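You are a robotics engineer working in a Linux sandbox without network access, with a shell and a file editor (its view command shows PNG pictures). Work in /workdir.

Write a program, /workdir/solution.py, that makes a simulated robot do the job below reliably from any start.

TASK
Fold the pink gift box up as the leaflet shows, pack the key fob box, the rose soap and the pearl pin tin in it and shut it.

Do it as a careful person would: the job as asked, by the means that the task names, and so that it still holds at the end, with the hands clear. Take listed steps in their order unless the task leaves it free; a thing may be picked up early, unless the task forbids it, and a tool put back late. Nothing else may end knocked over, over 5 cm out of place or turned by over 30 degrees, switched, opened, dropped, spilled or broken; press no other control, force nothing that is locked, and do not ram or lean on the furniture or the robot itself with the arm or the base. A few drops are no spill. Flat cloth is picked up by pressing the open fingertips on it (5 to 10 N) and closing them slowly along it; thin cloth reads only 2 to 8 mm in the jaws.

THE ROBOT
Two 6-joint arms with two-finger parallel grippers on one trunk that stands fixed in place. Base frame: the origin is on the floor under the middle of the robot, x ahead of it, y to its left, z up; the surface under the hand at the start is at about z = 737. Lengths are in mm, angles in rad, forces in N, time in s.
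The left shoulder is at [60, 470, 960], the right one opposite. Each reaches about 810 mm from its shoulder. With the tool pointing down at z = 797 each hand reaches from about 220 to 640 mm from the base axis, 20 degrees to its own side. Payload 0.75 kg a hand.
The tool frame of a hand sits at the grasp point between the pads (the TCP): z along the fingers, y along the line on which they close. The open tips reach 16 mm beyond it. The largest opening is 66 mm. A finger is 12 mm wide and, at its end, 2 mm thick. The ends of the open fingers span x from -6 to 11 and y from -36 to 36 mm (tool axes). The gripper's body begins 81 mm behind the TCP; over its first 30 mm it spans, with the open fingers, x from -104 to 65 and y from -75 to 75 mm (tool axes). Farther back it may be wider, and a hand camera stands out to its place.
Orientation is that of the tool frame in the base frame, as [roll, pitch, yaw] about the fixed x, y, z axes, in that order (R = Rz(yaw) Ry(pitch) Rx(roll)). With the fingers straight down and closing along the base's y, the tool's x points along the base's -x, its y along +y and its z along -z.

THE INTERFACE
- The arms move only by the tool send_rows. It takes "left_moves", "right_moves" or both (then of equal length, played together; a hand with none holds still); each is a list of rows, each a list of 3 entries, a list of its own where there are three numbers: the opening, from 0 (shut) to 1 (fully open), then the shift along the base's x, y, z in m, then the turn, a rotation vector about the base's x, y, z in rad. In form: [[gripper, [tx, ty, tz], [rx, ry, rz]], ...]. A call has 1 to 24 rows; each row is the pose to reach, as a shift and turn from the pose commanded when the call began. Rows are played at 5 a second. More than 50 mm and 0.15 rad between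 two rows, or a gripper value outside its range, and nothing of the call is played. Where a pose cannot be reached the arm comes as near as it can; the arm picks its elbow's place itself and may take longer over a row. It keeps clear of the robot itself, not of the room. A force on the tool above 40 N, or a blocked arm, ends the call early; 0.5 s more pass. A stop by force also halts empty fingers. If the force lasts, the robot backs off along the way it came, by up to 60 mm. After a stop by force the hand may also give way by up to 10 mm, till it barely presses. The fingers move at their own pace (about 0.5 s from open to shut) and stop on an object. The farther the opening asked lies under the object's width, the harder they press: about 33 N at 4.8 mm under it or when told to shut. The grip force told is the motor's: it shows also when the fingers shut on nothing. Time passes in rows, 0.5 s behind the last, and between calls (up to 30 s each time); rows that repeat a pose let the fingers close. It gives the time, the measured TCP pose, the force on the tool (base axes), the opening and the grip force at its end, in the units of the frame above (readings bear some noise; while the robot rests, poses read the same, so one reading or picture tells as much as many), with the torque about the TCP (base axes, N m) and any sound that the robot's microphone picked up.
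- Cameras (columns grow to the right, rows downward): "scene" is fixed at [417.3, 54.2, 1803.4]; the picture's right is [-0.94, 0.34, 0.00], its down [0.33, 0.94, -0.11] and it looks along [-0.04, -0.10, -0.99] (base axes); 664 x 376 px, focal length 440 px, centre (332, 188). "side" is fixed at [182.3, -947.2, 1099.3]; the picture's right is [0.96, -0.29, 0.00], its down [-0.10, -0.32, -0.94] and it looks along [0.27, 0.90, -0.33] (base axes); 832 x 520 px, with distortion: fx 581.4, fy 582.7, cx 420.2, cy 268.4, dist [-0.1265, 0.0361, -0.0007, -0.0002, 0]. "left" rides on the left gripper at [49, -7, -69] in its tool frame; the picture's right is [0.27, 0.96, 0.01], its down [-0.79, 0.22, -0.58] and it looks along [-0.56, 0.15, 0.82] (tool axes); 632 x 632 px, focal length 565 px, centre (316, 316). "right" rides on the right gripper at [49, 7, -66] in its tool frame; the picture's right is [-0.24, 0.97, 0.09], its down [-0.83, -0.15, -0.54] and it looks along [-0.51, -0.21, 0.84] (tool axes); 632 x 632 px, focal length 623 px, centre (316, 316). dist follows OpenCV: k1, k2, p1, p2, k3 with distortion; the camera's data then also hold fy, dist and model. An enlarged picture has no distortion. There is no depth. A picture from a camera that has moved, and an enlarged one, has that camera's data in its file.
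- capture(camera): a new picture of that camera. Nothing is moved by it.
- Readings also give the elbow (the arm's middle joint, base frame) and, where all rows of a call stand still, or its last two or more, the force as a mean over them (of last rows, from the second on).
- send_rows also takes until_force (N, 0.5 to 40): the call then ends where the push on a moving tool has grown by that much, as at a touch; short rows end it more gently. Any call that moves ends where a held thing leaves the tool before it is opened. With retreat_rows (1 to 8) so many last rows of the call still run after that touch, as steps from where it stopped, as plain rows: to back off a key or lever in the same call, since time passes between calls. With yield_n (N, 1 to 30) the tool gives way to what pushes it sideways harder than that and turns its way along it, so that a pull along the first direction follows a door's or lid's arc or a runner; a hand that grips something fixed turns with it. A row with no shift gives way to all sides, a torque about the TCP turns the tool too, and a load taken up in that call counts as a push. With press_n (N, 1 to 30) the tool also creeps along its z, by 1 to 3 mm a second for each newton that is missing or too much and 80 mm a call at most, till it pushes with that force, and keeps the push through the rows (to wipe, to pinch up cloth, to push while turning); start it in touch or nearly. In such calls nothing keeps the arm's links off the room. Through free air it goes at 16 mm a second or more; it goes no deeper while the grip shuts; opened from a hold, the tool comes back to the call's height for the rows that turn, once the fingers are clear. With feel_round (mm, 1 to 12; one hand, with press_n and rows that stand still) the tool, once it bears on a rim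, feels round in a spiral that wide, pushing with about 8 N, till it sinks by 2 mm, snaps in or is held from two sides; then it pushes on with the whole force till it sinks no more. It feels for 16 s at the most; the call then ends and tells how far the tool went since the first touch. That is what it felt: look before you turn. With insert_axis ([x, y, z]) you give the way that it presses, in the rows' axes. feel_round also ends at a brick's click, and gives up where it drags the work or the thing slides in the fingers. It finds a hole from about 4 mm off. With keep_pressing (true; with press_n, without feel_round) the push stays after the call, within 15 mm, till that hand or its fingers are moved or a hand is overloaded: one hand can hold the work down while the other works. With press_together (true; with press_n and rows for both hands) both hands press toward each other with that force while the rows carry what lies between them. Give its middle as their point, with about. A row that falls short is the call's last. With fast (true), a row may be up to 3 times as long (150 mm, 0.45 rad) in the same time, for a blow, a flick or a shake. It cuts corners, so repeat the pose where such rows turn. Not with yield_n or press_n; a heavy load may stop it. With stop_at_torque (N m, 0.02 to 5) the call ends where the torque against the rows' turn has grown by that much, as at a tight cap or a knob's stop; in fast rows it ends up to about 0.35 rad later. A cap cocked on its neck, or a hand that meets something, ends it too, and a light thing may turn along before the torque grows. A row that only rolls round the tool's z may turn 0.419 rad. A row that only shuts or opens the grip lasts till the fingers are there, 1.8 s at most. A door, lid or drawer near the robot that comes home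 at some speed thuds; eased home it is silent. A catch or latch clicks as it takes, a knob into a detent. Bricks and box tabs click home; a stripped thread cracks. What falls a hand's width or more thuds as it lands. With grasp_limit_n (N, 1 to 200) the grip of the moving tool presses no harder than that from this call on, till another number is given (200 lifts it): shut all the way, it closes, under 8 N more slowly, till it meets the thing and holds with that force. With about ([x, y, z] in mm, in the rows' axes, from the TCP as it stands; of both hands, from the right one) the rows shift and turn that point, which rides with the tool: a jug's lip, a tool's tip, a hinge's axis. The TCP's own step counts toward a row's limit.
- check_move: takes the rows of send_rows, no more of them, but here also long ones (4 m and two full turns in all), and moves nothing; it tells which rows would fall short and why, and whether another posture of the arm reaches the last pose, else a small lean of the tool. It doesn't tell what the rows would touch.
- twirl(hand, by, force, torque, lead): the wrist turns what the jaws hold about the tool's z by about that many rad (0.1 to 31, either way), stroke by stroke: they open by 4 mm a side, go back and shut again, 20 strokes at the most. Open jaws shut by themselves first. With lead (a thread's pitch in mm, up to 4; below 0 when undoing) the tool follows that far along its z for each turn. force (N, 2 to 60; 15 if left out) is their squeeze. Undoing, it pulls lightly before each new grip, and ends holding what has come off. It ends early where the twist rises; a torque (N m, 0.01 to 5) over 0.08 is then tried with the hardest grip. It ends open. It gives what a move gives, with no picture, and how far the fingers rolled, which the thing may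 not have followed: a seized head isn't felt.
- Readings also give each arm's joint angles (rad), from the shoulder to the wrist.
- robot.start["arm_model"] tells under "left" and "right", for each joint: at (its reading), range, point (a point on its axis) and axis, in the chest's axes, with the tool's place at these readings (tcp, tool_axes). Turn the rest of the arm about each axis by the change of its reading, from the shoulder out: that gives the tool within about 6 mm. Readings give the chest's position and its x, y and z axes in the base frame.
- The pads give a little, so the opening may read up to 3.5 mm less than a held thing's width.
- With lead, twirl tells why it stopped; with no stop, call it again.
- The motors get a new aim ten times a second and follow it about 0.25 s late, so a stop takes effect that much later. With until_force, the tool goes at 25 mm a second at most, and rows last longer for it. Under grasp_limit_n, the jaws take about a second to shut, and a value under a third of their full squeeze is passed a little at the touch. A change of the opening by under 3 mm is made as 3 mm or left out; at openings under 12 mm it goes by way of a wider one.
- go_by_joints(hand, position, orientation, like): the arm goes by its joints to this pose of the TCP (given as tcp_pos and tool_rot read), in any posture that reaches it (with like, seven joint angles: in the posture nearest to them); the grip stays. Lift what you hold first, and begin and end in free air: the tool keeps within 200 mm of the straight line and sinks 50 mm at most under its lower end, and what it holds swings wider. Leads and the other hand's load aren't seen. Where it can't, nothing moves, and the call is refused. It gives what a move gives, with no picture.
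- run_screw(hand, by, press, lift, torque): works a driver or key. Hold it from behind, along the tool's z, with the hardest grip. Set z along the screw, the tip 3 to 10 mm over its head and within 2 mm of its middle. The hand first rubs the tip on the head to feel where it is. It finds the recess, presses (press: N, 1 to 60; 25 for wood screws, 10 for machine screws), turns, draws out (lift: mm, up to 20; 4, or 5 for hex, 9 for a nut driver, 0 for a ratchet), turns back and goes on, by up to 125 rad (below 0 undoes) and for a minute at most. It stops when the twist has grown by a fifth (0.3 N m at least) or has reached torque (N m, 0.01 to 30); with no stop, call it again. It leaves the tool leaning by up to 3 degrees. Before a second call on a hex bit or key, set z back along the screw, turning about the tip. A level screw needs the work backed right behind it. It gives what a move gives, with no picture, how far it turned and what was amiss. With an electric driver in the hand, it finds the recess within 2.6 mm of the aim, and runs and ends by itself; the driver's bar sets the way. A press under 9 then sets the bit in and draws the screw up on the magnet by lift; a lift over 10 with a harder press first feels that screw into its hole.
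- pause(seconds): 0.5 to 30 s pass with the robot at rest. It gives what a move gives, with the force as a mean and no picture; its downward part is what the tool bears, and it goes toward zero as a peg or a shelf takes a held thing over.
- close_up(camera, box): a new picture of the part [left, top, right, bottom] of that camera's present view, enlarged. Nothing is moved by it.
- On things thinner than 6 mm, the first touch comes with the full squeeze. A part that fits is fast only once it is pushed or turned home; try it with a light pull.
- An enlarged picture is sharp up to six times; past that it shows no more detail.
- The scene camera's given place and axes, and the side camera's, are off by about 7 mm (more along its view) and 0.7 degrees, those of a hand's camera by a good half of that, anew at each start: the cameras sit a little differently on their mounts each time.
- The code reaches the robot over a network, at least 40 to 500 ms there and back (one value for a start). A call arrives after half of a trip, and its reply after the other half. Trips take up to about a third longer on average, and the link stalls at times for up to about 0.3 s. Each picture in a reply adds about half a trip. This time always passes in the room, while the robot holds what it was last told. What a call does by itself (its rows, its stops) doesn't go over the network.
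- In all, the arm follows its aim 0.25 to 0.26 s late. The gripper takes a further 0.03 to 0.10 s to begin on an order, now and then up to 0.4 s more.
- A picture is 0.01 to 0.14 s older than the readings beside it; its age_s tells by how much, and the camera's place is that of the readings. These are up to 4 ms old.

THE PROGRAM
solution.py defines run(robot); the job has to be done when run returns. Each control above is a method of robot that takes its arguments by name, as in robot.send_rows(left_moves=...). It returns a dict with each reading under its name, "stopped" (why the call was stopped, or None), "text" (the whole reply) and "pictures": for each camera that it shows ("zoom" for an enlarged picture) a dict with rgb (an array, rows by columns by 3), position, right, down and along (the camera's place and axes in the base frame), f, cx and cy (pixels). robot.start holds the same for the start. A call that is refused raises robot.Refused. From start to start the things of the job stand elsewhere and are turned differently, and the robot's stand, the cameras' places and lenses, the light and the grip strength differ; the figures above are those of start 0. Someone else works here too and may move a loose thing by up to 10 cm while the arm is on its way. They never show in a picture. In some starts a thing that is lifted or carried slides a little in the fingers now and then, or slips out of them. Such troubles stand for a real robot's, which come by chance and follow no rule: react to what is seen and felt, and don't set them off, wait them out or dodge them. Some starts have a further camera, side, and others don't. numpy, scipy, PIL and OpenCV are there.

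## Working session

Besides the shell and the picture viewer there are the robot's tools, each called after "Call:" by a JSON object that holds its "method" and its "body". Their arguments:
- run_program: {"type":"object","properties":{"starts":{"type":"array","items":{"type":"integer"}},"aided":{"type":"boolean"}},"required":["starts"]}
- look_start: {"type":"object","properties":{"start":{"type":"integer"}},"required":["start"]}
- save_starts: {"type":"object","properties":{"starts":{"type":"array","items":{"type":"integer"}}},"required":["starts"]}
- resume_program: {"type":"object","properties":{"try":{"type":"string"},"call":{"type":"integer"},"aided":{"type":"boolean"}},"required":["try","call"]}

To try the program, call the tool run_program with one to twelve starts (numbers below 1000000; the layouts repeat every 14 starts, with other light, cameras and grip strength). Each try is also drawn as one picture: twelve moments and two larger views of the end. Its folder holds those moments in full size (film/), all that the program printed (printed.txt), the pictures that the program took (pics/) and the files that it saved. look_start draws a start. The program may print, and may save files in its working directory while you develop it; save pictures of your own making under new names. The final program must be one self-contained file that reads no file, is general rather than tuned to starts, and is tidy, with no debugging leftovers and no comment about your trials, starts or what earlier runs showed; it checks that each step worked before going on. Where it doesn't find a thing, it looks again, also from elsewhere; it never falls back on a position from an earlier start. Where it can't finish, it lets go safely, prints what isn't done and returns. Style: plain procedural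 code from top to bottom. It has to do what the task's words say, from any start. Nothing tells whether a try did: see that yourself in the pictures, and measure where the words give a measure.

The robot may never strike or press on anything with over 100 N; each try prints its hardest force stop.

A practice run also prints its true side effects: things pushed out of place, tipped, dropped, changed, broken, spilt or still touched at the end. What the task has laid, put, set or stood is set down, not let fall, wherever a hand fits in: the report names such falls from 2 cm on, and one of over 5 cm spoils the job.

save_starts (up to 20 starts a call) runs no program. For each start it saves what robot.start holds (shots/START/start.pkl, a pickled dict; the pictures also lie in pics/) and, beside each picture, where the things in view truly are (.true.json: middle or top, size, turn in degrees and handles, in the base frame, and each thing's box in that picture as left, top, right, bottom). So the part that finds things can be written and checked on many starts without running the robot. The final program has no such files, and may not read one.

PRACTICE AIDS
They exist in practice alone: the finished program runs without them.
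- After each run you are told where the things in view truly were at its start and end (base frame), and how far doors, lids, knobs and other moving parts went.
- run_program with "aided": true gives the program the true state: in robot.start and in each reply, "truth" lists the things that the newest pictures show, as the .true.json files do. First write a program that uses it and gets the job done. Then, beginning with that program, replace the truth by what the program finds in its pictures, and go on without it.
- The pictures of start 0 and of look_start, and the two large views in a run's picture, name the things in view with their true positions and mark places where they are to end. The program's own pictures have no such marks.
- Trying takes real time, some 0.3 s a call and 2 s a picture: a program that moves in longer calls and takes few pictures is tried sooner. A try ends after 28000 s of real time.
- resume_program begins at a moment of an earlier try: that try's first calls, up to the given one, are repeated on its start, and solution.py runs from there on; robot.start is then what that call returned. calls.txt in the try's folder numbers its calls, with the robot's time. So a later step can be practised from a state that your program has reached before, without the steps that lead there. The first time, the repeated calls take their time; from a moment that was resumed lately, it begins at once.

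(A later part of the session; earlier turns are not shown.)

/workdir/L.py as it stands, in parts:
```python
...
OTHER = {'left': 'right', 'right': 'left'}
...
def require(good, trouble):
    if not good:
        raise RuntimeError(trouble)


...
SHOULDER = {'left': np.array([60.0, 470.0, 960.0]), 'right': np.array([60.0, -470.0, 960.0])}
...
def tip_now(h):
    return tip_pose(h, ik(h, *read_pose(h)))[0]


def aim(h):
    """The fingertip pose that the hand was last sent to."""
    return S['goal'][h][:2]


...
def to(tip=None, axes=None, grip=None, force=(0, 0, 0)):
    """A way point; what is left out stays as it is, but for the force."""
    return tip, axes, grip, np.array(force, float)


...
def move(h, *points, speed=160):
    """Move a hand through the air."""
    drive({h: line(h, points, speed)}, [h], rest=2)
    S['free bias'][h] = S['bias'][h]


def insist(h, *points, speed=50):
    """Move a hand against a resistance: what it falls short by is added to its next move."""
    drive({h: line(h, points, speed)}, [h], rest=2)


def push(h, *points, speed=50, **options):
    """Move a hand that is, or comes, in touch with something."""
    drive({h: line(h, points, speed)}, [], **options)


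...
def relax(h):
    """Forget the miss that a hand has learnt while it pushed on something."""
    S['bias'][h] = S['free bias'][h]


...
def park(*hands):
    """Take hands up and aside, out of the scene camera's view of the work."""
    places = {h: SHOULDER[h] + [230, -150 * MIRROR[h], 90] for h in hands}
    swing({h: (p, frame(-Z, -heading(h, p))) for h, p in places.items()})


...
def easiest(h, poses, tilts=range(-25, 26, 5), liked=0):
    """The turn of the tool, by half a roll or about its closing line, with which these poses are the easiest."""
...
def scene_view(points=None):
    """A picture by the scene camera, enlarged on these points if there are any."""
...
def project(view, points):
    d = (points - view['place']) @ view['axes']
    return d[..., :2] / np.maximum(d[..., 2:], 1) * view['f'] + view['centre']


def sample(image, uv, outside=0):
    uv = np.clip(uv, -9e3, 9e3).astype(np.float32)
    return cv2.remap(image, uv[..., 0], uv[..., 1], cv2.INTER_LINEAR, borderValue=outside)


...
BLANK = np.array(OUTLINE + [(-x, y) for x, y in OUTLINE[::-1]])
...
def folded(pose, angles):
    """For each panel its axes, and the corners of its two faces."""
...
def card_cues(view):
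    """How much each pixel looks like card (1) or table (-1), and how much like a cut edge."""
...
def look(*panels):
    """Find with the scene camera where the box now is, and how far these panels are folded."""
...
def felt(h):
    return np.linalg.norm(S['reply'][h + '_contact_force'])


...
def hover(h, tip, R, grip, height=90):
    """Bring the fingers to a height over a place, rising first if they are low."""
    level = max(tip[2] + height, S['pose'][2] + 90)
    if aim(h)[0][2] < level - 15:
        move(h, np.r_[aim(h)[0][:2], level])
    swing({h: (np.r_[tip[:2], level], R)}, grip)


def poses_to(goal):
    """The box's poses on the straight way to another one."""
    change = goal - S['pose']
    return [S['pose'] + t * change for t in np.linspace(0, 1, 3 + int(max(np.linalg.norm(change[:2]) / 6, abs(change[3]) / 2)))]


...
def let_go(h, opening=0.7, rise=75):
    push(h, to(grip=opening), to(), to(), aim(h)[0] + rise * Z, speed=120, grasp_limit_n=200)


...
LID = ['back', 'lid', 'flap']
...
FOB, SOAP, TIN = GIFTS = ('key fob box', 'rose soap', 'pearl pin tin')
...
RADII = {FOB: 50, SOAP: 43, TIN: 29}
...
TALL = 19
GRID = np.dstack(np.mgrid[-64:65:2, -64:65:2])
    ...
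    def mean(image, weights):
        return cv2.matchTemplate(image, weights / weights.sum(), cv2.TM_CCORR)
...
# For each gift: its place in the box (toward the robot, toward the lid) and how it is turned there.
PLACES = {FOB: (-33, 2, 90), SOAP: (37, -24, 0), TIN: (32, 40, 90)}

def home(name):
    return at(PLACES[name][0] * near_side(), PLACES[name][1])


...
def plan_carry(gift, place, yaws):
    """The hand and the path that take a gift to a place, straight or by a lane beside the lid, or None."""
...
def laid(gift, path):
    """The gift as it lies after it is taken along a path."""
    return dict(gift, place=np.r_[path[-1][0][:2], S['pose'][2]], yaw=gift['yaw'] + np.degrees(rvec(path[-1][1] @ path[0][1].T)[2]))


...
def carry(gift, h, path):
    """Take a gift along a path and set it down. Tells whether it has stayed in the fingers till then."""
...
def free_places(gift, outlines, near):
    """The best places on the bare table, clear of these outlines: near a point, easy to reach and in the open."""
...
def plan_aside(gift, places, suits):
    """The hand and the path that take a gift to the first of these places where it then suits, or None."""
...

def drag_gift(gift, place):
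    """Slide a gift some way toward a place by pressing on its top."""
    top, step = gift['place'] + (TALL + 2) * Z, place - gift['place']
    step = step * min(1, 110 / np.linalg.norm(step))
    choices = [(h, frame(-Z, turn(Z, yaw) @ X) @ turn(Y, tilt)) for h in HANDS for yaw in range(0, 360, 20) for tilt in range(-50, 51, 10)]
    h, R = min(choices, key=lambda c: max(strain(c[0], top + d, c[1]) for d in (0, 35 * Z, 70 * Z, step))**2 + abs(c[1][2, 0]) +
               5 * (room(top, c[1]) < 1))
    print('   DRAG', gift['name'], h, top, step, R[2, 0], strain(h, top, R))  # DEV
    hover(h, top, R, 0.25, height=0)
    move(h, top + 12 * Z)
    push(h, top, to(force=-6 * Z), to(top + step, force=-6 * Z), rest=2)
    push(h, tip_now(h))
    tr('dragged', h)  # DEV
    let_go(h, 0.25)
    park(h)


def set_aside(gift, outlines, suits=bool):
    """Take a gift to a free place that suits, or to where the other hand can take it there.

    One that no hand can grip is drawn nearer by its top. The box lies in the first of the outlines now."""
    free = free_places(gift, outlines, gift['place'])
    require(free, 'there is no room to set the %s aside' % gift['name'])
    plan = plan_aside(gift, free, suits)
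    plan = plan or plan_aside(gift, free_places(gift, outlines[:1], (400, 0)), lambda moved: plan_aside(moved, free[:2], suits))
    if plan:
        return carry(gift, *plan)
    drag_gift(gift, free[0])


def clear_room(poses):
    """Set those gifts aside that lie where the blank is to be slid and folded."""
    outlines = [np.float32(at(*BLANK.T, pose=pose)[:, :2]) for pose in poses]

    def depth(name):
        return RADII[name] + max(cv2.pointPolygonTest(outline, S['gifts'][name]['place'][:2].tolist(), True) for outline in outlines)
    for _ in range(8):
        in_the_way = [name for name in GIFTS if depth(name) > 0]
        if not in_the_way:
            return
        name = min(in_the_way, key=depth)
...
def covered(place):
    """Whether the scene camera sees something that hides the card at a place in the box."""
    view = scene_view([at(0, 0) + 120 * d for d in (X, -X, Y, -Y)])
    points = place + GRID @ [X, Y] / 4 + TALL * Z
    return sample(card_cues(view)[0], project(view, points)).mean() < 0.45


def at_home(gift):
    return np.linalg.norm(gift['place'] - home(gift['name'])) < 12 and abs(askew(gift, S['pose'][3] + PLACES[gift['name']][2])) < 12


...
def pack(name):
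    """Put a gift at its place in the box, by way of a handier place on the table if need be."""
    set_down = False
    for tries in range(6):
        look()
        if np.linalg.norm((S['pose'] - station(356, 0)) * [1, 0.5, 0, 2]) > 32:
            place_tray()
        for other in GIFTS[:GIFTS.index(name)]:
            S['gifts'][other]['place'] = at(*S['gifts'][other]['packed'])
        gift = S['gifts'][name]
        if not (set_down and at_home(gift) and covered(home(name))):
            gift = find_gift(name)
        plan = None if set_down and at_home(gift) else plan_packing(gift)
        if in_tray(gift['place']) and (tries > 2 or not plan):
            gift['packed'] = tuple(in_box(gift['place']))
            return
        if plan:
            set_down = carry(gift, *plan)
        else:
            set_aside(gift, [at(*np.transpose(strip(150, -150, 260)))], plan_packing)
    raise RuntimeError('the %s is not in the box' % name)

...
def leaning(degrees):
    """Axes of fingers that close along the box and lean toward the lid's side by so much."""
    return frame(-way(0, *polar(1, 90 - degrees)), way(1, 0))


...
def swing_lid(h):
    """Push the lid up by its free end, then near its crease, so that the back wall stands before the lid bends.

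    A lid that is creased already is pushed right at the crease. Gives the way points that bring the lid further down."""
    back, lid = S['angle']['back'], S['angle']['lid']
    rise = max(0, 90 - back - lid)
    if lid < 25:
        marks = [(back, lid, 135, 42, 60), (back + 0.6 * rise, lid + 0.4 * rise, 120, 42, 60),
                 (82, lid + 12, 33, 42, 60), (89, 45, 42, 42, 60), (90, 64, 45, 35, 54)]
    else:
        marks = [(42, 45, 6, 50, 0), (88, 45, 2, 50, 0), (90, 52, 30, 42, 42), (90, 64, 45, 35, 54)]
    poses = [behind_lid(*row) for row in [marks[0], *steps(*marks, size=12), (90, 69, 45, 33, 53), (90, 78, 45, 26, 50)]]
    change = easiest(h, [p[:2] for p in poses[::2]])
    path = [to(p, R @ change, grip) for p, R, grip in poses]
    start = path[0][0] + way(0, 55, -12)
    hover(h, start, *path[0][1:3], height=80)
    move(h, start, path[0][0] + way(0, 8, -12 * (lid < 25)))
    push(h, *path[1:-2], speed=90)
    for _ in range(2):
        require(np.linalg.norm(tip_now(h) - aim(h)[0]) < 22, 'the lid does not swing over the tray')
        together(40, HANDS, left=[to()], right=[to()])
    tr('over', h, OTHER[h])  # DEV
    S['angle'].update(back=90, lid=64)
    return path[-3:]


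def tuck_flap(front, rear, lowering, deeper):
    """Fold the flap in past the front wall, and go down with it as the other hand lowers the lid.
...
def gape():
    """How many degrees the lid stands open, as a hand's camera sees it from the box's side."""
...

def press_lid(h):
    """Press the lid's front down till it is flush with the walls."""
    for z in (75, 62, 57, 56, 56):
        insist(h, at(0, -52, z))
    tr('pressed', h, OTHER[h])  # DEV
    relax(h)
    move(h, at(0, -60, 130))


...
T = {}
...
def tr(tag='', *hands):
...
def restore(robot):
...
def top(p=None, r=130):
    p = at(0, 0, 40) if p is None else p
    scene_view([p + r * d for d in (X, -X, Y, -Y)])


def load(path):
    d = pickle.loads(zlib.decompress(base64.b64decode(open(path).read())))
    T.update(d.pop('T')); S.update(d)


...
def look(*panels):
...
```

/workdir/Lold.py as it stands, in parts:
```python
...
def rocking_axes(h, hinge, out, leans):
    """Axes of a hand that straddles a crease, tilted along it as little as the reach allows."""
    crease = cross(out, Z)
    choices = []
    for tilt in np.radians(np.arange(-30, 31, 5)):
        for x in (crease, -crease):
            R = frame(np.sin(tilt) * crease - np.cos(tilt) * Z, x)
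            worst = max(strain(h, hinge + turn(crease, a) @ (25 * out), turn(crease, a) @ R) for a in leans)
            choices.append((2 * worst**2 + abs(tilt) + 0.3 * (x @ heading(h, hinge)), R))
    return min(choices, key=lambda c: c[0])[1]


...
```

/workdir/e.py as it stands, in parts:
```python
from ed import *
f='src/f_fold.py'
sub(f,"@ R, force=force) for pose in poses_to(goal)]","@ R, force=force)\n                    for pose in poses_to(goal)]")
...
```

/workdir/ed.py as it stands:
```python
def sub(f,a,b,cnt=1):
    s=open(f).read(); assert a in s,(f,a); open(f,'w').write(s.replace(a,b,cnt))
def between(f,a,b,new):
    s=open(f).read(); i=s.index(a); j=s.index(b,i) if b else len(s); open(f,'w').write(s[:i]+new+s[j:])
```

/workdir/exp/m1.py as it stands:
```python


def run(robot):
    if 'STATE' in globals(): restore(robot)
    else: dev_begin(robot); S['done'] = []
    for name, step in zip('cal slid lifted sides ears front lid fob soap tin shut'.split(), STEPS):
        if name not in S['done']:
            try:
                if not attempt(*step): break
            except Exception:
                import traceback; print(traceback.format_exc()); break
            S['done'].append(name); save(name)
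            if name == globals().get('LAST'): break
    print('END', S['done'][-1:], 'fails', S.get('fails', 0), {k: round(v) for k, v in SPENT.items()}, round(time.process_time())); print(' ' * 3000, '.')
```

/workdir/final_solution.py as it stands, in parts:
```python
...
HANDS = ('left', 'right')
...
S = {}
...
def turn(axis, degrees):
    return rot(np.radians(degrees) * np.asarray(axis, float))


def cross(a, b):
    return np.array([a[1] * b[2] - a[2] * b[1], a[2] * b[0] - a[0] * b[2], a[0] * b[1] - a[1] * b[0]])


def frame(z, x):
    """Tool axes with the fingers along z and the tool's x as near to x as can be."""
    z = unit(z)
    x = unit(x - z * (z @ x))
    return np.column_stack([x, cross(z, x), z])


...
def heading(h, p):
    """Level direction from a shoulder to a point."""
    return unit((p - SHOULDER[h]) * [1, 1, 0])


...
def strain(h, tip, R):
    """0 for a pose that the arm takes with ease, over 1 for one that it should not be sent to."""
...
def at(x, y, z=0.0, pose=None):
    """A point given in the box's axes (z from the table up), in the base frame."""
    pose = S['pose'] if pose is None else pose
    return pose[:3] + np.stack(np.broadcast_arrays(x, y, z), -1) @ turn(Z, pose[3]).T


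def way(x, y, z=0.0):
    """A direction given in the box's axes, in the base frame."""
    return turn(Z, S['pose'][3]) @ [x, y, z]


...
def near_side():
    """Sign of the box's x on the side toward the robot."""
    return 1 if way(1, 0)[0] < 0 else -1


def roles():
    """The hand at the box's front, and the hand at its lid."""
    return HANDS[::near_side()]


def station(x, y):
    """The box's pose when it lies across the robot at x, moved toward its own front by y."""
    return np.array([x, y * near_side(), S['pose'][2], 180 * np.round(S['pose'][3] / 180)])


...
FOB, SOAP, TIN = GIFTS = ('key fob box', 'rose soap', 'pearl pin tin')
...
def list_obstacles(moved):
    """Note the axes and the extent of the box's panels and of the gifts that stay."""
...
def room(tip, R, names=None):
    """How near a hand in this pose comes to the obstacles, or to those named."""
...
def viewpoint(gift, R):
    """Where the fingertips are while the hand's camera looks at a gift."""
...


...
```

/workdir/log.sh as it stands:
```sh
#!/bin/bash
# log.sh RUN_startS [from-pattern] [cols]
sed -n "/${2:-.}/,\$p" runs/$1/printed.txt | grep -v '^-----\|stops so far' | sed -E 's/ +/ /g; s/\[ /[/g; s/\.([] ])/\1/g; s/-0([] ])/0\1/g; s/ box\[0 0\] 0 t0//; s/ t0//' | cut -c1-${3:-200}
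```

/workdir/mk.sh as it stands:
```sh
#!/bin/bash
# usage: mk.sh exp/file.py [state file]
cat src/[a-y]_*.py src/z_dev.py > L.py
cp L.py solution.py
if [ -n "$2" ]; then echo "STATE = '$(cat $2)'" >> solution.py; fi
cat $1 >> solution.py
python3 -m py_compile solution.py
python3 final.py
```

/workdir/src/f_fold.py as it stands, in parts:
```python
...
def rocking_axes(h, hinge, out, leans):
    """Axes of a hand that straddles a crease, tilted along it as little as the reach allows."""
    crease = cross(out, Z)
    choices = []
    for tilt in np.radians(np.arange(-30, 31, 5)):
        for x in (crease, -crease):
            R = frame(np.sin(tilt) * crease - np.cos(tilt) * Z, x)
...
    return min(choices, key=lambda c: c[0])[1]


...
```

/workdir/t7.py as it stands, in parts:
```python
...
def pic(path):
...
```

```bash
cd /workdir; python3 - <<'E'
from ed import *
sub('src/f_fold.py','''            worst = max(strain(h, hinge + turn(crease, a) @ (25 * out), turn(crease, a) @ R) for a in leans)
            choices.append((2 * worst**2 + abs(tilt) + 0.3 * (x @ heading(h, hinge)), R))''','''            toil = sum(strain(h, hinge + turn(crease, a) @ (25 * out), turn(crease, a) @ R)**2 for a in leans)
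            choices.append((2 * toil + abs(tilt) + 0.3 * (x @ heading(h, hinge)), R))''',1)
E
cp L.py Lold.py; ./mk.sh exp/m1.py; cp final_solution.py solution.py
cat > t14.py <<'E'
import glob, L, Lold
from L import *
d=pickle.load(open('shots/12/start.pkl','rb')); print(np.degrees(d['arm_model']['right']['range']).round().tolist())
rows=[]
for f in sorted(glob.glob('runs/0[789]*/slid.state')):
  for sx,x,y in ((1,392,30),(-1,365,45)):
    r=[]
    for M in (Lold,L):
        M.load(f); M.S['pose']=M.station(x-4,-20); h=M.roles()[1]; s=sx*M.near_side()
        hinge=M.at(86.5*s,y); out=M.way(s,0); crease=cross(out,Z)
        R=M.rocking_axes(h,hinge,out,(-3,20,44))
        r+=[np.degrees(np.arcsin(R[2,0]))]+[10*M.strain(h,hinge+4*Z+turn(crease,a)@out*25,turn(crease,a)@R) for a in (-3,42)]
    rows.append(r)
    if abs(r[0]-r[3])>1: print(f[5:-11],sx,np.array(r))
print(len(rows),np.max(rows,0))
E
python3 t14.py
cat > t15.py <<'E'
from L import *
load('runs/095_start49/cal.state')
g=S['gifts'][SOAP]; list_obstacles(SOAP); print(g['place'],g['yaw'])
for h in HANDS:
  for yaw in g['yaw']+np.array([0,180]):
    print(h,round(yaw),np.array([[max(strain(h,t,R) for t in (g['place']+5*Z,g['place']+45*Z,viewpoint(g,R))),min(9,room(g['place']+4*Z,R))] for tilt in range(-50,51,10) for R in [frame(-Z,turn(Z,yaw)@X)@turn(Y,tilt)]]).T.round(1).tolist())
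E
python3 t15.py
```

```text
[[-175.0, 175.0], [-104.0, 70.0], [0.0, 0.0], [2.0, 178.0], [-175.0, 175.0], [-105.0, 126.0], [-175.0, 175.0]]
070_start14 1 [10.  13.1 11.5 -5.  14.5  5.4]
070_start14 -1 [-10.    5.4   5.6  -5.    7.1   2.9]
070_start18 -1 [-10.    5.7   5.7  -5.    7.3   3.1]
071_start1 1 [ 5.  11.8  9.2 -5.  12.9  5.5]
071_start1 -1 [-10.    5.5   5.3  -5.    7.2   2.6]
071_start18 -1 [-10.    5.6   5.7  -5.    7.3   3.1]
071_start9 1 [-5.  12.5  8.9  0.  13.9  7. ]
072_start11 1 [  0.    9.6   7.4 -15.    9.6   3.1]
072_start11 -1 [-10.    5.7   5.3  -5.    7.4   2.7]
072_start12 1 [10.  13.2 11.4  0.  14.2  6.4]
072_start12 -1 [-10.    5.4   6.2  -5.    7.1   3.5]
072_start13 1 [  0.    9.4   7.3 -15.    9.2   3.1]
072_start2 1 [ -5.    7.6   5.8 -10.    8.2   4.3]
072_start2 -1 [-10.    5.8   6.3  -5.    7.4   3.6]
072_start3 -1 [-10.    5.2   5.4  -5.    6.9   2.7]
072_start5 -1 [-10.    5.3   4.9  -5.    7.    2.3]
072_start7 1 [  0.   11.6   7.  -20.   11.6   1.7]
072_start7 -1 [-10.    5.4   5.2  -5.    7.1   2.5]
072_start8 1 [-15.    4.    3.  -10.    1.4   4.2]
072_start9 1 [-5.  12.3  8.9  0.  13.6  7.1]
073_start10 -1 [-10.    5.1   6.   -5.    6.8   3.3]
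073_start13 1 [  0.    9.    7.4 -15.    8.8   3.1]
073_start2 1 [ -5.    7.5   5.7 -10.    8.1   4.3]
073_start2 -1 [-10.    5.7   6.3  -5.    7.4   3.7]
073_start7 1 [  0.   11.2   7.  -20.   11.2   1.7]
073_start7 -1 [-10.    5.4   5.2  -5.    7.1   2.5]
073_start8 1 [-15.    4.    3.1 -10.    1.2   4.3]
073_start9 1 [-5.  12.4  8.9  0.  13.7  7.1]
081_start0 1 [10.  13.2 11.5 -5.  14.5  5.4]
081_start0 -1 [-10.    5.4   5.6  -5.    7.1   2.9]
081_start12 1 [10.  13.5 11.4  0.  14.5  6.4]
081_start12 -1 [-10.    5.4   6.3  -5.    7.1   3.6]
081_start3 -1 [-10.    5.2   5.4  -5.    6.9   2.7]
081_start7 1 [  0.   11.3   7.  -20.   11.4   1.7]
081_start7 -1 [-10.    5.4   5.1  -5.    7.1   2.5]
081_start8 1 [-15.    4.    3.  -10.    1.2   4.2]
081_start9 1 [-5.  12.2  8.9  0.  13.6  7.1]
082_start0 1 [10.  13.3 11.5 -5.  14.7  5.4]
082_start0 -1 [-10.    5.4   5.6  -5.    7.1   2.9]
082_start12 1 [10.  13.6 11.4  0.  14.6  6.4]
082_start12 -1 [-10.    5.4   6.3  -5.    7.    3.6]
082_start3 -1 [-10.    5.2   5.4  -5.    6.9   2.7]
082_start7 1 [  0.   11.6   7.  -20.   11.6   1.7]
082_start7 -1 [-10.    5.4   5.2  -5.    7.    2.5]
082_start8 1 [-15.    4.    3.  -10.    1.2   4.2]
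082_start9 1 [-5.  12.6  8.9  0.  14.   7. ]
084_start15 1 [ 5.  11.9  9.3 -5.  12.9  5.7]
084_start15 -1 [-10.    5.7   5.2  -5.    7.3   2.5]
084_start16 1 [  0.    8.4   7.3 -10.    9.6   4.2]
084_start16 -1 [-10.    5.6   6.4  -5.    7.3   3.7]
084_start19 -1 [-10.    5.3   4.9  -5.    7.    2.3]
084_start20 -1 [-10.    5.7   6.4  -5.    7.4   3.7]
084_start24 -1 [-10.    5.1   6.   -5.    6.7   3.4]
084_start25 1 [  0.    9.9   7.4 -10.   10.    4.4]
084_start25 -1 [-10.    5.7   5.3  -5.    7.4   2.6]
084_start32 -1 [-10.    5.7   5.8  -5.    7.3   3.1]
087_start25 1 [  0.    9.9   7.4 -10.    9.9   4.3]
087_start25 -1 [-10.    5.7   5.3  -5.    7.4   2.7]
087_start27 1 [  0.   10.3   7.2 -15.   10.3   3. ]
087_start28 1 [ 5.  12.1  9.1 -5.  13.2  5.5]
087_start28 -1 [-10.    5.5   5.5  -5.    7.2   2.9]
087_start37 1 [-5.  12.   8.9  0.  13.4  7. ]
089_start25 1 [  0.    9.8   7.4 -10.    9.9   4.4]
089_start25 -1 [-10.    5.7   5.3  -5.    7.4   2.6]
089_start27 1 [  0.   10.3   7.2 -15.   10.2   3. ]
089_start28 1 [ 5.  12.5  9.1 -5.  13.6  5.4]
089_start28 -1 [-10.    5.5   5.5  -5.    7.1   2.9]
089_start37 1 [-5.  12.1  8.9  0.  13.5  7. ]
089_start43 1 [ 5.  10.7  9.2 -5.  11.8  5.6]
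089_start43 -1 [-10.    5.6   5.2  -5.    7.3   2.5]
091_start100006 -1 [-10.    5.6   5.8  -5.    7.3   3.1]
091_start200009 1 [-10.    4.4   3.8 -15.    4.7   2.6]
091_start200009 -1 [-10.    5.3   5.   -5.    6.9   2.3]
091_start28 1 [10.  12.4 11.4 -5.  14.1  5.4]
091_start28 -1 [-10.    5.4   5.6  -5.    7.1   2.9]
091_start300012 -1 [-10.    5.8   6.4  -5.    7.5   3.7]
091_start400002 1 [-15.    4.    2.9 -10.    2.5   4.1]
091_start500005 1 [ 5.  13.7  9.5  0.  14.4  7. ]
091_start600008 -1 [-10.    5.1   6.   -5.    6.8   3.4]
095_start51 1 [-5.  10.6  9.   0.  12.   7.2]
095_start53 1 [  0.   10.4   7.3 -10.   10.5   4.3]
095_start53 -1 [-10.    5.7   5.4  -5.    7.4   2.7]
095_start54 1 [10.  13.9 11.4  0.  14.8  6.5]
095_start54 -1 [-10.    5.4   6.2  -5.    7.1   3.5]
116 [10.  13.9 11.5  0.  14.8  7.2]
[540.2 -27.2 737.6] 16.272682134374943
left 16 [[1.9, 1.8, 1.7, 1.7, 1.6, 1.6, 1.6, 1.7, 1.8, 1.9, 2.0], [9.0, 9.0, 9.0, 9.0, 9.0, 9.0, 9.0, 9.0, 9.0, 9.0, 0.0]]
left 196 [[2.0, 1.8, 1.7, 1.7, 1.6, 1.6, 1.6, 1.7, 1.7, 1.8, 1.9], [8.6, 9.0, 9.0, 9.0, 9.0, 9.0, 9.0, 9.0, 9.0, 9.0, 9.0]]
right 16 [[2.0, 1.8, 1.7, 1.7, 1.6, 1.6, 1.6, 0.9, 0.6, 0.5, 0.5], [9.0, 9.0, 9.0, 9.0, 9.0, 9.0, 9.0, 9.0, 9.0, 9.0, 0.0]]
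right 196 [[0.5, 0.5, 0.6, 1.0, 1.6, 1.6, 1.6, 1.7, 1.7, 1.8, 2.0], [8.6, 9.0, 9.0, 9.0, 9.0, 9.0, 9.0, 9.0, 9.0, 9.0, 9.0]]
```

```bash
cd /workdir; python3 - <<'E'
from ed import *
sub('src/f_fold.py','''            toil = sum(strain(h, hinge + turn(crease, a) @ (25 * out), turn(crease, a) @ R)**2 for a in leans)
            choices.append((2 * toil + abs(tilt) + 0.3 * (x @ heading(h, hinge)), R))''','''            strains = [strain(h, hinge + turn(crease, a) @ (25 * out), turn(crease, a) @ R) for a in leans]
            choices.append((2 * max(strains)**2 + max(strains[-1], 0.7)**4 + abs(tilt) + 0.3 * (x @ heading(h, hinge)), R))''',1)
sub('src/f_fold.py','392','395',2)
E
./mk.sh exp/m1.py; cp final_solution.py solution.py; python3 t14.py | awk '{k=$1; sub(/.*start/,"",k); if (!(k%14 in s)) print; s[k%14]=1}'; cat t7.py | head -20; ls runs/095_start49/pics | grep "scene.png" | tail -2; grep -n "def scene_view" -A22 src/c_see.py
```

```text
[[-175.0, 175.0], [-104.0, 70.0], [0.0, 0.0], [2.0, 178.0], [-175.0, 175.0], [-105.0, 126.0], [-175.0, 175.0]]
071_start1 1 [ 5.  11.8  9.2  0.  12.4  7.2]
072_start11 1 [ 0.   9.6  7.4 -5.   9.6  5.7]
072_start12 1 [10.  13.2 11.4  0.  14.8  7. ]
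072_start13 1 [ 0.   9.4  7.3 -5.   9.3  5.7]
072_start7 1 [ 0.  11.6  7.  -5.  11.5  5.4]
091_start500005 1 [ 5.  13.7  9.5 -5.  13.   8.8]
116 [10.  13.9 11.5  0.  15.4  8.9]
from L import *
import json,sys
from PIL import Image
def pic(path):
    d=json.load(open(path.replace('.png','.json'))); d['rgb']=np.array(Image.open(path).convert('RGB'))
    return shifted(view_of({'pictures':{'zoom':d}},'zoom'),S['scene'])
if __name__=='__main__':
    load('runs/%s/%s.state'%(sys.argv[1],sys.argv[2]))
    v=pic('runs/%s/pics/%s_zoom.png'%(sys.argv[1],sys.argv[3]))
    print(S['pose'],fit_box(v,[]),S['pose'])
    card=card_cues(v)[0]; im=v['rgb'].astype(np.uint8).copy()
    im[cv2.morphologyEx(np.uint8(draw_box(v,S['pose'],S['angle'])>0),cv2.MORPH_GRADIENT,np.ones((2,2)))>0]=(255,255,0)
    cv2.imwrite('v/a.png',cv2.resize(np.hstack([im[...,::-1],np.dstack([np.uint8(127+127*card)]*3)]),None,fx=.7,fy=.7,interpolation=cv2.INTER_AREA))
474_scene.png
475_scene.png
17:def scene_view(points=None):
18-    """A picture by the scene camera, enlarged on these points if there are any."""
19-    if points is None:
20-        view = view_of(S['robot'].capture(camera='scene'), 'scene')
21-    else:
22-        whole = shifted(S['whole'], S['scene'])
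23-        size = np.array(whole['rgb'].shape[1::-1])
24-        uv = project(whole, np.asarray(points))
25-        half = np.minimum(size * np.max((np.ptp(uv, axis=0) + 16) / size) / 2, size / 2)
26-        middle = np.clip((uv.min(0) + uv.max(0)) / 2, half, size - half)
27-        box = np.r_[middle - half, middle + half].round().astype(int).tolist()
28-        view = view_of(S['robot'].close_up(camera='scene', box=box), 'zoom')
29-    return shifted(view, S['scene'])
30-
31-
32-def hand_view(h):
33-    """A picture by a hand's camera, placed where the calibration says."""
34-    view = view_of(S['robot'].capture(camera=h), h)
35-    p, R = read_pose(h)
36-    place, axes = S['mount'].setdefault(h, (R.T @ (view['place'] - p), R.T @ view['axes']))
37-    q = ik(h, p, R)
38-    p, R = fk(h, q + S['offset'][h])
39-    return dict(view, place=p + R @ place, axes=R @ axes, joints=q, hidden=S['fingers'].get(h, view['hidden']))
```

```bash
cd /workdir; cat > t15.py <<'E'
import L
from t7 import *
load('runs/095_start49/cal.state')
S['gifts'][FOB].update(place=np.r_[384,180,737.6],yaw=158); S['gifts'][TIN]['place']=np.r_[577,-151,737.6]
L.scene_view=lambda *a: pic('runs/095_start49/pics/475_scene.png')
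g=S['gifts'][SOAP]
poses=poses_to(station(395,-30))+[station(365,0)]
outlines=[np.float32(at(*BLANK.T,pose=p)[:,:2]) for p in poses]
print({n:RADII[n]+max(cv2.pointPolygonTest(o,S['gifts'][n]['place'][:2].tolist(),True) for o in outlines) for n in GIFTS})
free=free_places(g,outlines,g['place']); print(np.array(free)[:,:2].tolist())
rel=free_places(g,outlines[:1],(400,0)); print(np.array(rel)[:,:2].tolist())
for p in rel:
    t=time.time(); plan=plan_carry(g,p,g['yaw']+np.arange(0,360,30))
    print(p,plan and (plan[0],laid(g,plan[1])['yaw']%180, bool(plan_aside(laid(g,plan[1]),free[:2],bool))),time.time()-t)
print(np.array(free_places(g,outlines,(500,-250)))[:,:2].tolist())
E
python3 t15.py
```

```text
{'key fob box': 62.5, 'rose soap': 37.295166015625, 'pearl pin tin': -15.544921147084771}
[[498.0, 232.0], [474.0, 256.0], [510.0, 268.0], [450.0, 280.0], [486.0, 292.0], [522.0, 208.0], [522.0, 304.0], [414.0, 292.0]]
[[366.0, 64.0], [402.0, 64.0], [438.0, 76.0], [426.0, 40.0], [462.0, 100.0], [462.0, 52.0], [486.0, 76.0], [486.0, 232.0]]
[366.   64.  737.6] ('right', np.float64(16.272682134374943), True) 0.2302401065826416
[402.   64.  737.6] ('right', np.float64(16.272682134374943), True) 0.2214362621307373
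[438.   76.  737.6] ('right', np.float64(76.2726821343749), True) 0.19556856155395508
[426.   40.  737.6] ('right', np.float64(16.272682134374943), True) 0.1952219009399414
[462.  100.  737.6] ('right', np.float64(46.27268213437493), True) 0.2299637794494629
[462.   52.  737.6] ('right', np.float64(76.2726821343749), True) 0.18616080284118652
[486.   76.  737.6] ('right', np.float64(46.27268213437493), True) 0.18151617050170898
[486.  232.  737.6] None 0.049195289611816406
[[318.0, -560.0], [582.0, -248.0], [642.0, -224.0], [618.0, -248.0], [498.0, 232.0], [474.0, 256.0], [678.0, -236.0], [666.0, -200.0]]
```

```bash
cd /workdir; rm -rf src_bak_094; cp -r src src_bak_094; python3 - <<'E'
from ed import *
f='src/h_pack.py'
sub(f,'SOAP: (37, -24, 0)','SOAP: (31, -24, 0)',1)
s=open(f).read()
a=s.index('def drag_gift'); b=s.index('def at_home')
s=s[:a]+'''def drag_gift(gift, place):
    """Slide a gift some way toward a place by pressing on its top. One that lies far out is hooked and drawn nearer."""
    tip, step = gift['place'] + (TALL + 2) * Z, place - gift['place']
    step = step * min(1, 110 / np.linalg.norm(step))
    h = min(HANDS, key=lambda h: np.linalg.norm(tip - SHOULDER[h]))
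    if np.linalg.norm((tip - SHOULDER[h])[:2]) > 560:
        tip, step = gift['place'] + (RADII[gift['name']] + 12) * heading(h, tip) + 12 * Z, -80 * heading(h, tip)
    choices = [frame(-Z, turn(Z, yaw) @ step) @ turn(Y, tilt) for yaw in (0, 180, 45, 135, 225, 315, 90, 270) for tilt in range(-50, 41, 10)]
    R = min(choices, key=lambda R: max(strain(h, tip + d, R) for d in (0, 75 * Z, step))**2 + abs(R[2, 0]) + 5 * (room(tip, R) < 1))
    print('   DRAG', gift['name'], h, tip, step, R[2, 0], strain(h, tip, R))  # DEV
    hover(h, tip, R, 0.3, height=0)
    move(h, tip + 12 * Z)
    push(h, tip, to(force=-6 * Z), to(tip + step, force=-6 * Z), rest=2)
    push(h, tip_now(h))
    tr('dragged', h)  # DEV
    let_go(h, 0.3)
    park(h)


def set_aside(gifts, outlines, suits=bool):
    """Take the first gift that allows it to a free place that suits, or to where the other hand can take it there.

    If none does, one is slid. The box lies in the first of the outlines now."""
    for gift in gifts:
        free = free_places(gift, outlines, gift['place'])
        require(free, 'there is no room to set the %s aside' % gift['name'])
        plan = plan_aside(gift, free, suits)
        plan = plan or plan_aside(gift, free_places(gift, outlines[:1], (400, 0)), lambda moved: plan_aside(moved, free[:2], suits))
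        if plan:
            return carry(gift, *plan)
    drag_gift(gift, free[0])


def clear_room(poses):
    """Set those gifts aside that lie where the blank is to be slid and folded."""
    outlines = [np.float32(at(*BLANK.T, pose=pose)[:, :2]) for pose in poses]

    def depth(gift):
        return RADII[gift['name']] + max(cv2.pointPolygonTest(outline, gift['place'][:2].tolist(), True) for outline in outlines)
    for _ in range(8):
        in_the_way = [gift for gift in map(find_gift, GIFTS) if depth(gift) > 0]
        if not in_the_way:
            return
        set_aside(sorted(in_the_way, key=depth), outlines)
    raise RuntimeError('the gifts are still in the way')


def card_seen(place, breadth):
    """How much of a square about a place in the box shows the scene camera bare card."""
    view = scene_view([at(0, 0) + 120 * d for d in (X, -X, Y, -Y)])
    return sample(card_cues(view)[0], project(view, place + GRID @ [X, Y] * breadth / 128 + TALL * Z)).mean()


'''+s[b:]
open(f,'w').write(s)
sub(f,'covered(home(name))','card_seen(home(name), 32) < 0.45',1)
f='src/i_shut.py'
sub(f,'(82, lid + 12, 33, 42, 60), (89, 45, 42, 42, 60)','(82, lid + 12, 40, 42, 60), (89, 45, 52, 42, 60)',1)
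s=open(f).read()
a=s.index('def press_lid')
s=s[:a]+'''def front_axes(degrees):
    """Axes of the hand that works at the front wall, leaning so, and turned as suits all its work there."""
    work = [(at(0, -85, 32), leaning(-45)), (at(0, -85, 120), leaning(-28)), (at(0, -55, 56), leaning(-10))]
    return leaning(degrees) @ easiest(roles()[0], work)


def press_lid(h):
    """Press the lid's front down till it is flush with the walls."""
    for z in (75, 62, 57, 56, 56):
        if z == 75 or felt(h) < 20:
            insist(h, at(0, -52, z))
    tr('pressed', h, OTHER[h])  # DEV
    relax(h)
    move(h, at(0, -60, 130))


def lower_lid():
    """One hand swings the lid over the tray, the other folds its flap in behind the front wall."""
    front, rear = roles()
    if S['angle']['lid'] < 25:
        look(*LID)
    else:
        S['angle'].update(back=55, lid=48, flap=56)
        look('back')
    stopping, tucking, pressing = [front_axes(lean) for lean in (-45, -28, -15)]
    hover(front, at(0, -130, 32), stopping, 0, height=60)
    move(front, at(0, -125, 34), at(0, -100, 32), at(0, -85, 32))
    lowering, pose = swing_lid(rear), S['pose']
    relax(front)
    move(front, at(0, -135, 45), to(at(0, -150, 130), tucking))
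    for give, deeper in ((3, 2), (6, 6), (3, 8)):  # how far the box is taken to give way, and how much lower the lid is pushed
        S['pose'] = pose + np.r_[way(0, give), 0]
        if tuck_flap(front, rear, lowering, deeper):
            break
    else:
        raise RuntimeError('the flap or a wing stays outside')
    move(front, to(at(0, -50, 130), pressing))
    press_lid(front)
    relax(rear)
    move(rear, aim(rear)[0] + way(0, 30, 70))
    park(rear)


def shut_lid():
    """Lower the lid if the gifts are still to be seen, and press it till it lies flush."""
    if S['angle']['lid'] < 75 or card_seen(at(0, 0), 120) < 0.7:
        lower_lid()
    for _ in range(3):
        if gape() < 4:
            return
        require(S['angle']['back'] + S['angle']['lid'] > 162, 'the lid has sprung open')
        hover(roles()[0], at(0, -52, 130), front_axes(-15), 0, height=0)
        press_lid(roles()[0])
    raise RuntimeError('the lid stays ajar')
'''
open(f,'w').write(s)
E
./mk.sh exp/m1.py; cat > t16.py <<'E'
import L,glob
from t7 import *
for run,st in (('095_start51','tin'),('095_start53','tin'),('095_start54','tin'),('091_start28','tin')):
    load('runs/%s/%s.state'%(run,st)); r=[]
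    for f in sorted(glob.glob('runs/%s/pics/*zoom.png'%run))[-5:]+(['runs/094_start51/pics/561_zoom.png'] if '51' in run else []):
        L.scene_view=lambda *a: pic(f); r.append((f[-12:-9],round(float(card_seen(at(0,0),120)),2)))
    print(run,r)
E
python3 t16.py; ./mk.sh exp/m1.py runs/095_start51/tin.state
```

```text
095_start51 [('548', 0.47), ('555', 0.98), ('556', 0.89), ('566', 0.57), ('588', 0.96), ('561', 0.89)]
095_start53 [('535', 0.12), ('541', 0.41), ('542', 0.41), ('543', 0.41), ('566', 0.94)]
095_start54 [('567', 0.09), ('575', 0.37), ('576', 0.35), ('577', 0.37), ('600', 0.81)]
091_start28 [('518', 0.28), ('524', 0.33), ('525', 0.33), ('526', 0.33), ('549', 0.82)]
```

Call:
{"method": "resume_program", "body": {"try": "095_start51", "call": 496, "aided": true}}

```text
start 51: the program ran to its end; ended at 1299 s after 164 calls; force stops 0; side effects: none; picture: runs/096_start51/film.png
truly, at the start (base frame, mm): pink gift box middle [404.0, -90.0, 733.0], turned 17.0 degrees; key fob box middle [476.0, 358.0, 741.0], turned -176.0 degrees; pink gift box inside top [404.0, -88.0, 735.0], turned 17.0 degrees; rose soap middle [387.0, 352.0, 742.0], turned -89.0 degrees; pearl pin tin middle [265.0, 401.0, 741.0], turned 35.0 degrees; pink gift box back wall middle [372.0, 13.0, 733.0], turned to -0.0 degrees (shut 90.0, open 0.0); pink gift box left side middle [296.0, -124.0, 733.0], turned to -0.0 degrees (shut 90.0, open 0.0); pink gift box left back ear middle [264.0, -21.0, 733.0], turned to 0.0 degrees (shut 90.0, open 0.0); pink gift box front wall middle [437.0, -193.0, 733.0], turned to -0.0 degrees (shut 90.0, open 0.0); pink gift box lid middle [341.0, 112.0, 733.0], turned to 0.0 degrees (shut 90.0, open 0.0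); pink gift box right side middle [512.0, -56.0, 733.0], turned to -0.0 degrees (shut 90.0, open 0.0); pink gift box right back ear middle [480.0, 47.0, 733.0], turned to 0.0 degrees (shut 90.0, open 0.0); pink gift box left front ear middle [329.0, -226.0, 733.0], turned to -0.0 degrees (shut 90.0, open 0.0); pink gift box left lid wing middle [242.0, 84.0, 733.0], turned to 0.0 degrees (shut 90.0, open 0.0); pink gift box lid flap middle [311.0, 205.0, 733.0], turned to 0.0 degrees (shut 90.0, open 0.0); pink gift box right lid wing middle [438.0, 146.0, 733.0], turned to 0.0 degrees (shut 90.0, open 0.0)
truly, at the end (base frame, mm): pink gift box middle [339.0, 6.0, 733.0], turned -4.0 degrees; key fob box middle [372.0, 9.0, 744.0], turned 87.0 degrees; pink gift box inside top [339.0, 8.0, 735.0], turned -4.0 degrees; rose soap middle [292.0, -19.0, 745.0], turned 179.0 degrees; pearl pin tin middle [309.0, 48.0, 744.0], turned -38.0 degrees; grey plug middle [340.0, -465.0, 738.0], turned 1.0 degrees
truly, parts that move: pink gift box back wall turns from 90 (shut) to 0 (open) degrees: -0 at the start, -5.6 to 90.5 on the way, 86.8 at the end; pink gift box left side turns from 90 (shut) to 0 (open) degrees: -0 at the start, -0 to 156.9 on the way, 88.8 at the end; pink gift box left back ear turns from 90 (shut) to 0 (open) degrees: 0 at the start, -56.2 to 151.1 on the way, 89.4 at the end; pink gift box front wall turns from 90 (shut) to 0 (open) degrees: -0 at the start, -3 to 90.6 on the way, 89.6 at the end; pink gift box lid turns from 90 (shut) to 0 (open) degrees: 0 at the start, -2.7 to 83.8 on the way, 83.4 at the end; pink gift box right side turns from 90 (shut) to 0 (open) degrees: -0 at the start, -0 to 162.9 on the way, 88.8 at the end; pink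 gift box right back ear turns from 90 (shut) to 0 (open) degrees: 0 at the start, -77.2 to 155 on the way, 89.4 at the end; pink gift box left front ear turns from 90 (shut) to 0 (open) degrees: -0 at the start, -56 to 151.7 on the way, 89.6 at the end
                                                                                                                                                                                                                                                                                                                                                                                                                                                                                                                                                                                                                                                                                                                                                                                                                                                                                                                                                                                                                                                                                                                                                                                                                                                                                                                                                                                                                                                                                                                                                                                                                                                                                                                                                                                                                                                                                                                                                                                                                                                                                                                                                                                                                                  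                                                                                                                                                                                                                                                                                                                                                                .
```

```bash
cd /workdir; cp final_solution.py solution.py; ./log.sh 096_start51 . 165 | head -16
```

```text
[497] LOOK [351 16 -1] moved [0 0 -1] err [2 1 -1] bw -4(~14)
[502] FAILED Lbe=91 Rbe=91 in=102 bw=90 lid=38 box[8 -15] 0 | l [15.4 89.8 42.4] e[15.4 25.3 -18.5] F[-3 15 2] | r [13.2 -99.7 27.2] e[13.2 -14.7 -4.8] F[-2 -11 5]
[('shut_lid', 1834), ('lower_lid', 1815), ('swing_lid', 1739), ('require', 20)]
Could not shut the lid: the lid does not swing over the tray
[514] LOOK [348 36 3] moved [-3 20 4] err [2 1 0] bw 30(~41)
[521] over lid=65 box[-1 -2] 0 | l [1.1 65.6 58.7] e[1.1 1.1 -2.2] F[-2 4 3] | r [2 -86 31.4] e[2 -1 -0.6] F[-4 -5 2]
[524] above Lw=87 box[-1 -5] 0 | l [0.6 61.7 59.3] e[0.6 0.3 -1.6] F[-3 4 1] | r [1 -89.3 118.4] e[1 -2.3 -1.5] F[-1 -2 2]
[529] folded bw=85 lid=72 flap=114 box[-2 -2] -1 | l [0.7 62.9 60 ] e[0.7 1.4 -0.9] F[1 2 -1] | r [0.2 -59.8 88.4] e[0.2 0.2 -0.3] F[-4 -8 2]
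[530] tucked bw=88 box[-2 -3] -1 | l [1 60.9 59.3] e[1 1.1 2.9] F[-3 7 3] | r [-3.4 -62.3 74.6] e[-3.4 2.3 -0.4] F[1 -1 3]
[531] tucked lid=74 flap=110 box[-1 -4] -1 | l [1.4 58.3 58.1] e[1.4 0.6 4.9] F[-2 8 5] | r [-2 -69 60.6] e[-2 0.4 -0.4] F[1 -4 3]
[534] released bw=90 lid=77 flap=98 box[-2 -5] -1 | l [0.6 56.4 55.8] e[0.6 -1.2 2.5] F[-1 5 6] | r [2.5 -152.5 130.7] e[2.5 -2.5 0.7] F[5 4 -2]
[535] LOOK [347 33 2] moved [-1 -6 -1] err [2 -1 -1] flap 80(98) Rw 93(91) Lw 95(88)
[538] pressed lid=81 box[-2 0] 1 | r [3.4 -46.7 79.1] e[3.4 5.3 17.1] F[-2 -3 21] | l [-0.5 62.4 53.7] e[-0.1 -1 0.4] F[-3 7 5]
 q right [83 24 76 -21 76 51] strain 0.00
[544] gape 0.003 [88 82 91] bw=87 flap=93 box[-3 -1] 0
[550] pressed lid=84 box[-3 -1] 0 | r [2.1 -48 78.7] e[2.1 4 16.7] F[-6 -8 24] | l [-33.6 592.7 317.7] e[4.1 0.6 3 ] F[0 0 -3]
```

```bash
cd /workdir; ls runs/096_start51/pics | grep png | head -8; cat src/g_lid.py | sed -n 60,133p; cat exp/p1.py
```

```text
549_zoom.png
550_zoom.png
556_zoom.png
557_zoom.png
567_zoom.png
589_zoom.png
598_right.png
609_right.png
    change = easiest(h, poses[::3], (-20, -15, -10), -20)
    path = [to(p, R @ change) for p, R in poses]
    hover(h, path[0][0] + 35 * along, path[0][1], 1, height=40)
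    move(h, path[0][0] + 35 * along)
    move(h, path[0])
    push(h, to(grip=0), rest=3)
    push(h, *path[1:], speed=100, rest=10)
    tr('twisted' + G(h), h)  # DEV
    push(h, *path[:10:-1], speed=100)
    push(h, to(grip=0.4), to(), to(), aim(h)[0] + 30 * along + 5 * out, aim(h)[0] + 30 * along + 50 * out, speed=100)
    move(h, aim(h)[0] + 90 * Z)
    S['angle']['wing', sx] = 90


def fold_flap(h):
    """Pinch the lid's flap and crease it."""
    marks = [S['angle'][name] for name in LID], (30, 6, 45), (28, 4, 110)
    change = easiest(h, [lid_pose(*m, 20) for m in steps(*marks, size=15)])
    tip, R = lid_pose(*marks[0], 62)
    hover(h, tip, R @ change, 1, height=0)
    move(h, lid_pose(*marks[0], 20)[0])
    push(h, to(grip=0), rest=3)
    tr('pinch' + G(h), h)  # DEV
    carry_flap(h, change, *marks)
    tr('flap' + G(h), h)  # DEV
    carry_flap(h, change, marks[-1], (36, 12, 62))
    push(h, to(grip=0.7), to(), to(), lid_pose(36, 12, 62, 70)[0], speed=100)
    S['angle']['flap'] = 58


def hold_tray(h, goal):
    """Hold the tray down by its double front wall, having drawn it to the goal."""
    if not 4 < width(h) < 13:
        hover(h, at(0, -78, 20), rocking_axes(h, at(0, -78, 20), way(0, -1), (-16, 0)), 0.6)
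        move(h, at(0, -78, 20))
        push(h, to(grip=0), rest=4, grasp_limit_n=200)
        require(4 < width(h) < 13, 'the fingers do not hold the double wall')
    push(h, to())
    draw_to(goal, h)
    push(h, to(force=-12 * Z))
    look()


def place_tray():
    """Draw the tray to where it is packed and shut."""
    h = roles()[0]
    hold_tray(h, station(356, -12 * np.sign(in_box(S['gifts'][FOB]['place'])[1])))
    let_go(h, 0.5)
    park(h)


def crease_lid():
    """While the front hand holds the tray, raise the back wall and the lid, and crease the wings and the flap."""
    front, rear = roles()
    look('back', 'lid')
    if S['angle']['back'] + S['angle']['lid'] < 30:
        hold_tray(front, station(360, 40))
        raise_lid(rear)
        park(rear)
        look('back', 'lid')
        require(S['angle']['back'] + S['angle']['lid'] > 30, 'the lid does not stay up')
    hold_tray(front, station(352, -18))
    for wing in under(72, *WINGS):
        twist_wing(rear, wing[1])
        park(rear)
        look('back', 'lid', wing)
    require(not under(72, *WINGS), 'a wing does not stay folded')
    if under(38, 'flap'):
        fold_flap(rear)
        park(rear)
        look(*LID)
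        require(not under(38, 'flap'), 'the flap does not stay folded')
    place_tray()



def note(tag):
    S['robot'].capture(camera='left'); g = T['key fob box']; tr(tag + str((g['centre'], g['yaw'], g['tilt'])) + G('left'), 'left')
plain_drive = drive
def drive(*a, **k):
    plain_drive(*a, **k); note('drive')


def run(robot):
    restore(robot); look(); gift = find_gift(FOB); h, path = plan_packing(gift); print(pick(h, gift, path[0][1])); let_go(h, 1, 40); print(' ' * 3000, '.')
```

```bash
cd /workdir; python3 - <<'E'
import cv2,numpy as np
a=cv2.imread('runs/096_start51/pics/550_zoom.png'); b=cv2.imread('runs/096_start51/pics/556_zoom.png'); c=cv2.imread('runs/096_start51/pics/557_zoom.png')
print(a.shape,b.shape,c.shape)
h,w=c.shape[:2]
ims=[a[20:350,100:560],b[70:310,200:480],c[h//8:h*3//4,w//4:w*3//4]]
cv2.imwrite('v/a.png',np.hstack([cv2.resize(i,None,fx=400/i.shape[0],fy=400/i.shape[0],interpolation=cv2.INTER_CUBIC) for i in ims]))
E
```

```text
(376, 664, 3) (376, 664, 3) (518, 832, 3)
```

View /workdir/v/a.png

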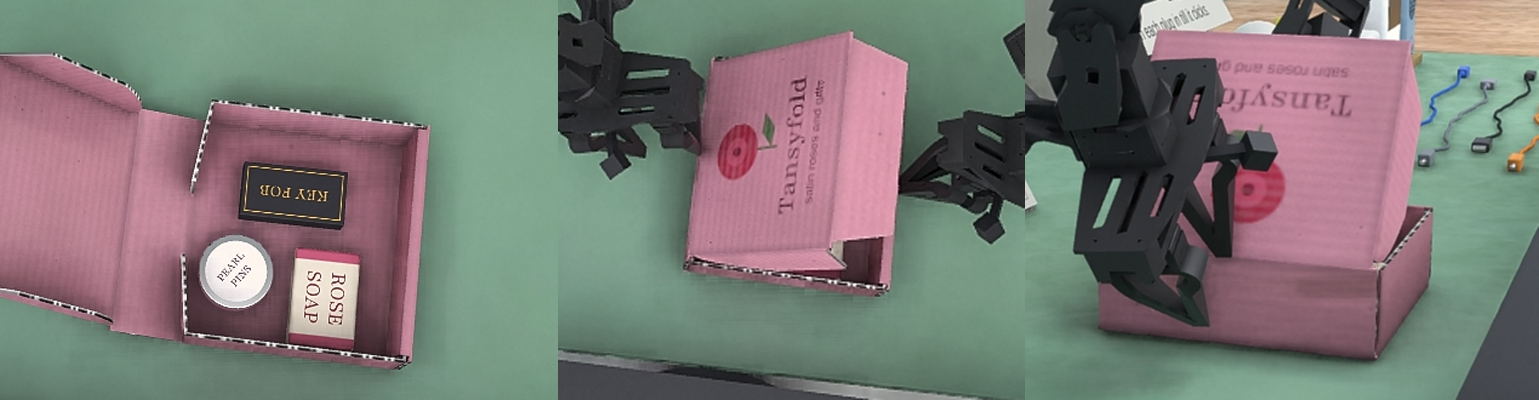

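```bash
cd /workdir; python3 - <<'E'
from ed import *
f='src/i_shut.py'
sub(f,'(82, lid + 12, 40, 42, 60), (89, 45, 52, 42, 60), (90, 64, 45, 35, 54)]','(82, lid + 12, 40, 42, 60), (89, 42, 70, 42, 60), (90, 64, 75, 35, 54), (90, 64, 45, 35, 54)]',1)
E
cat > exp/m2.py <<'E'


def run(robot):
    restore(robot)
    global tuck_flap
    def tuck_flap(*a): raise KeyError()
    try: lower_lid()
    except Exception as e: tr('END %s' % e, *HANDS)
E
./mk.sh exp/m2.py runs/095_start51/tin.state
```

```text
(no output)
```

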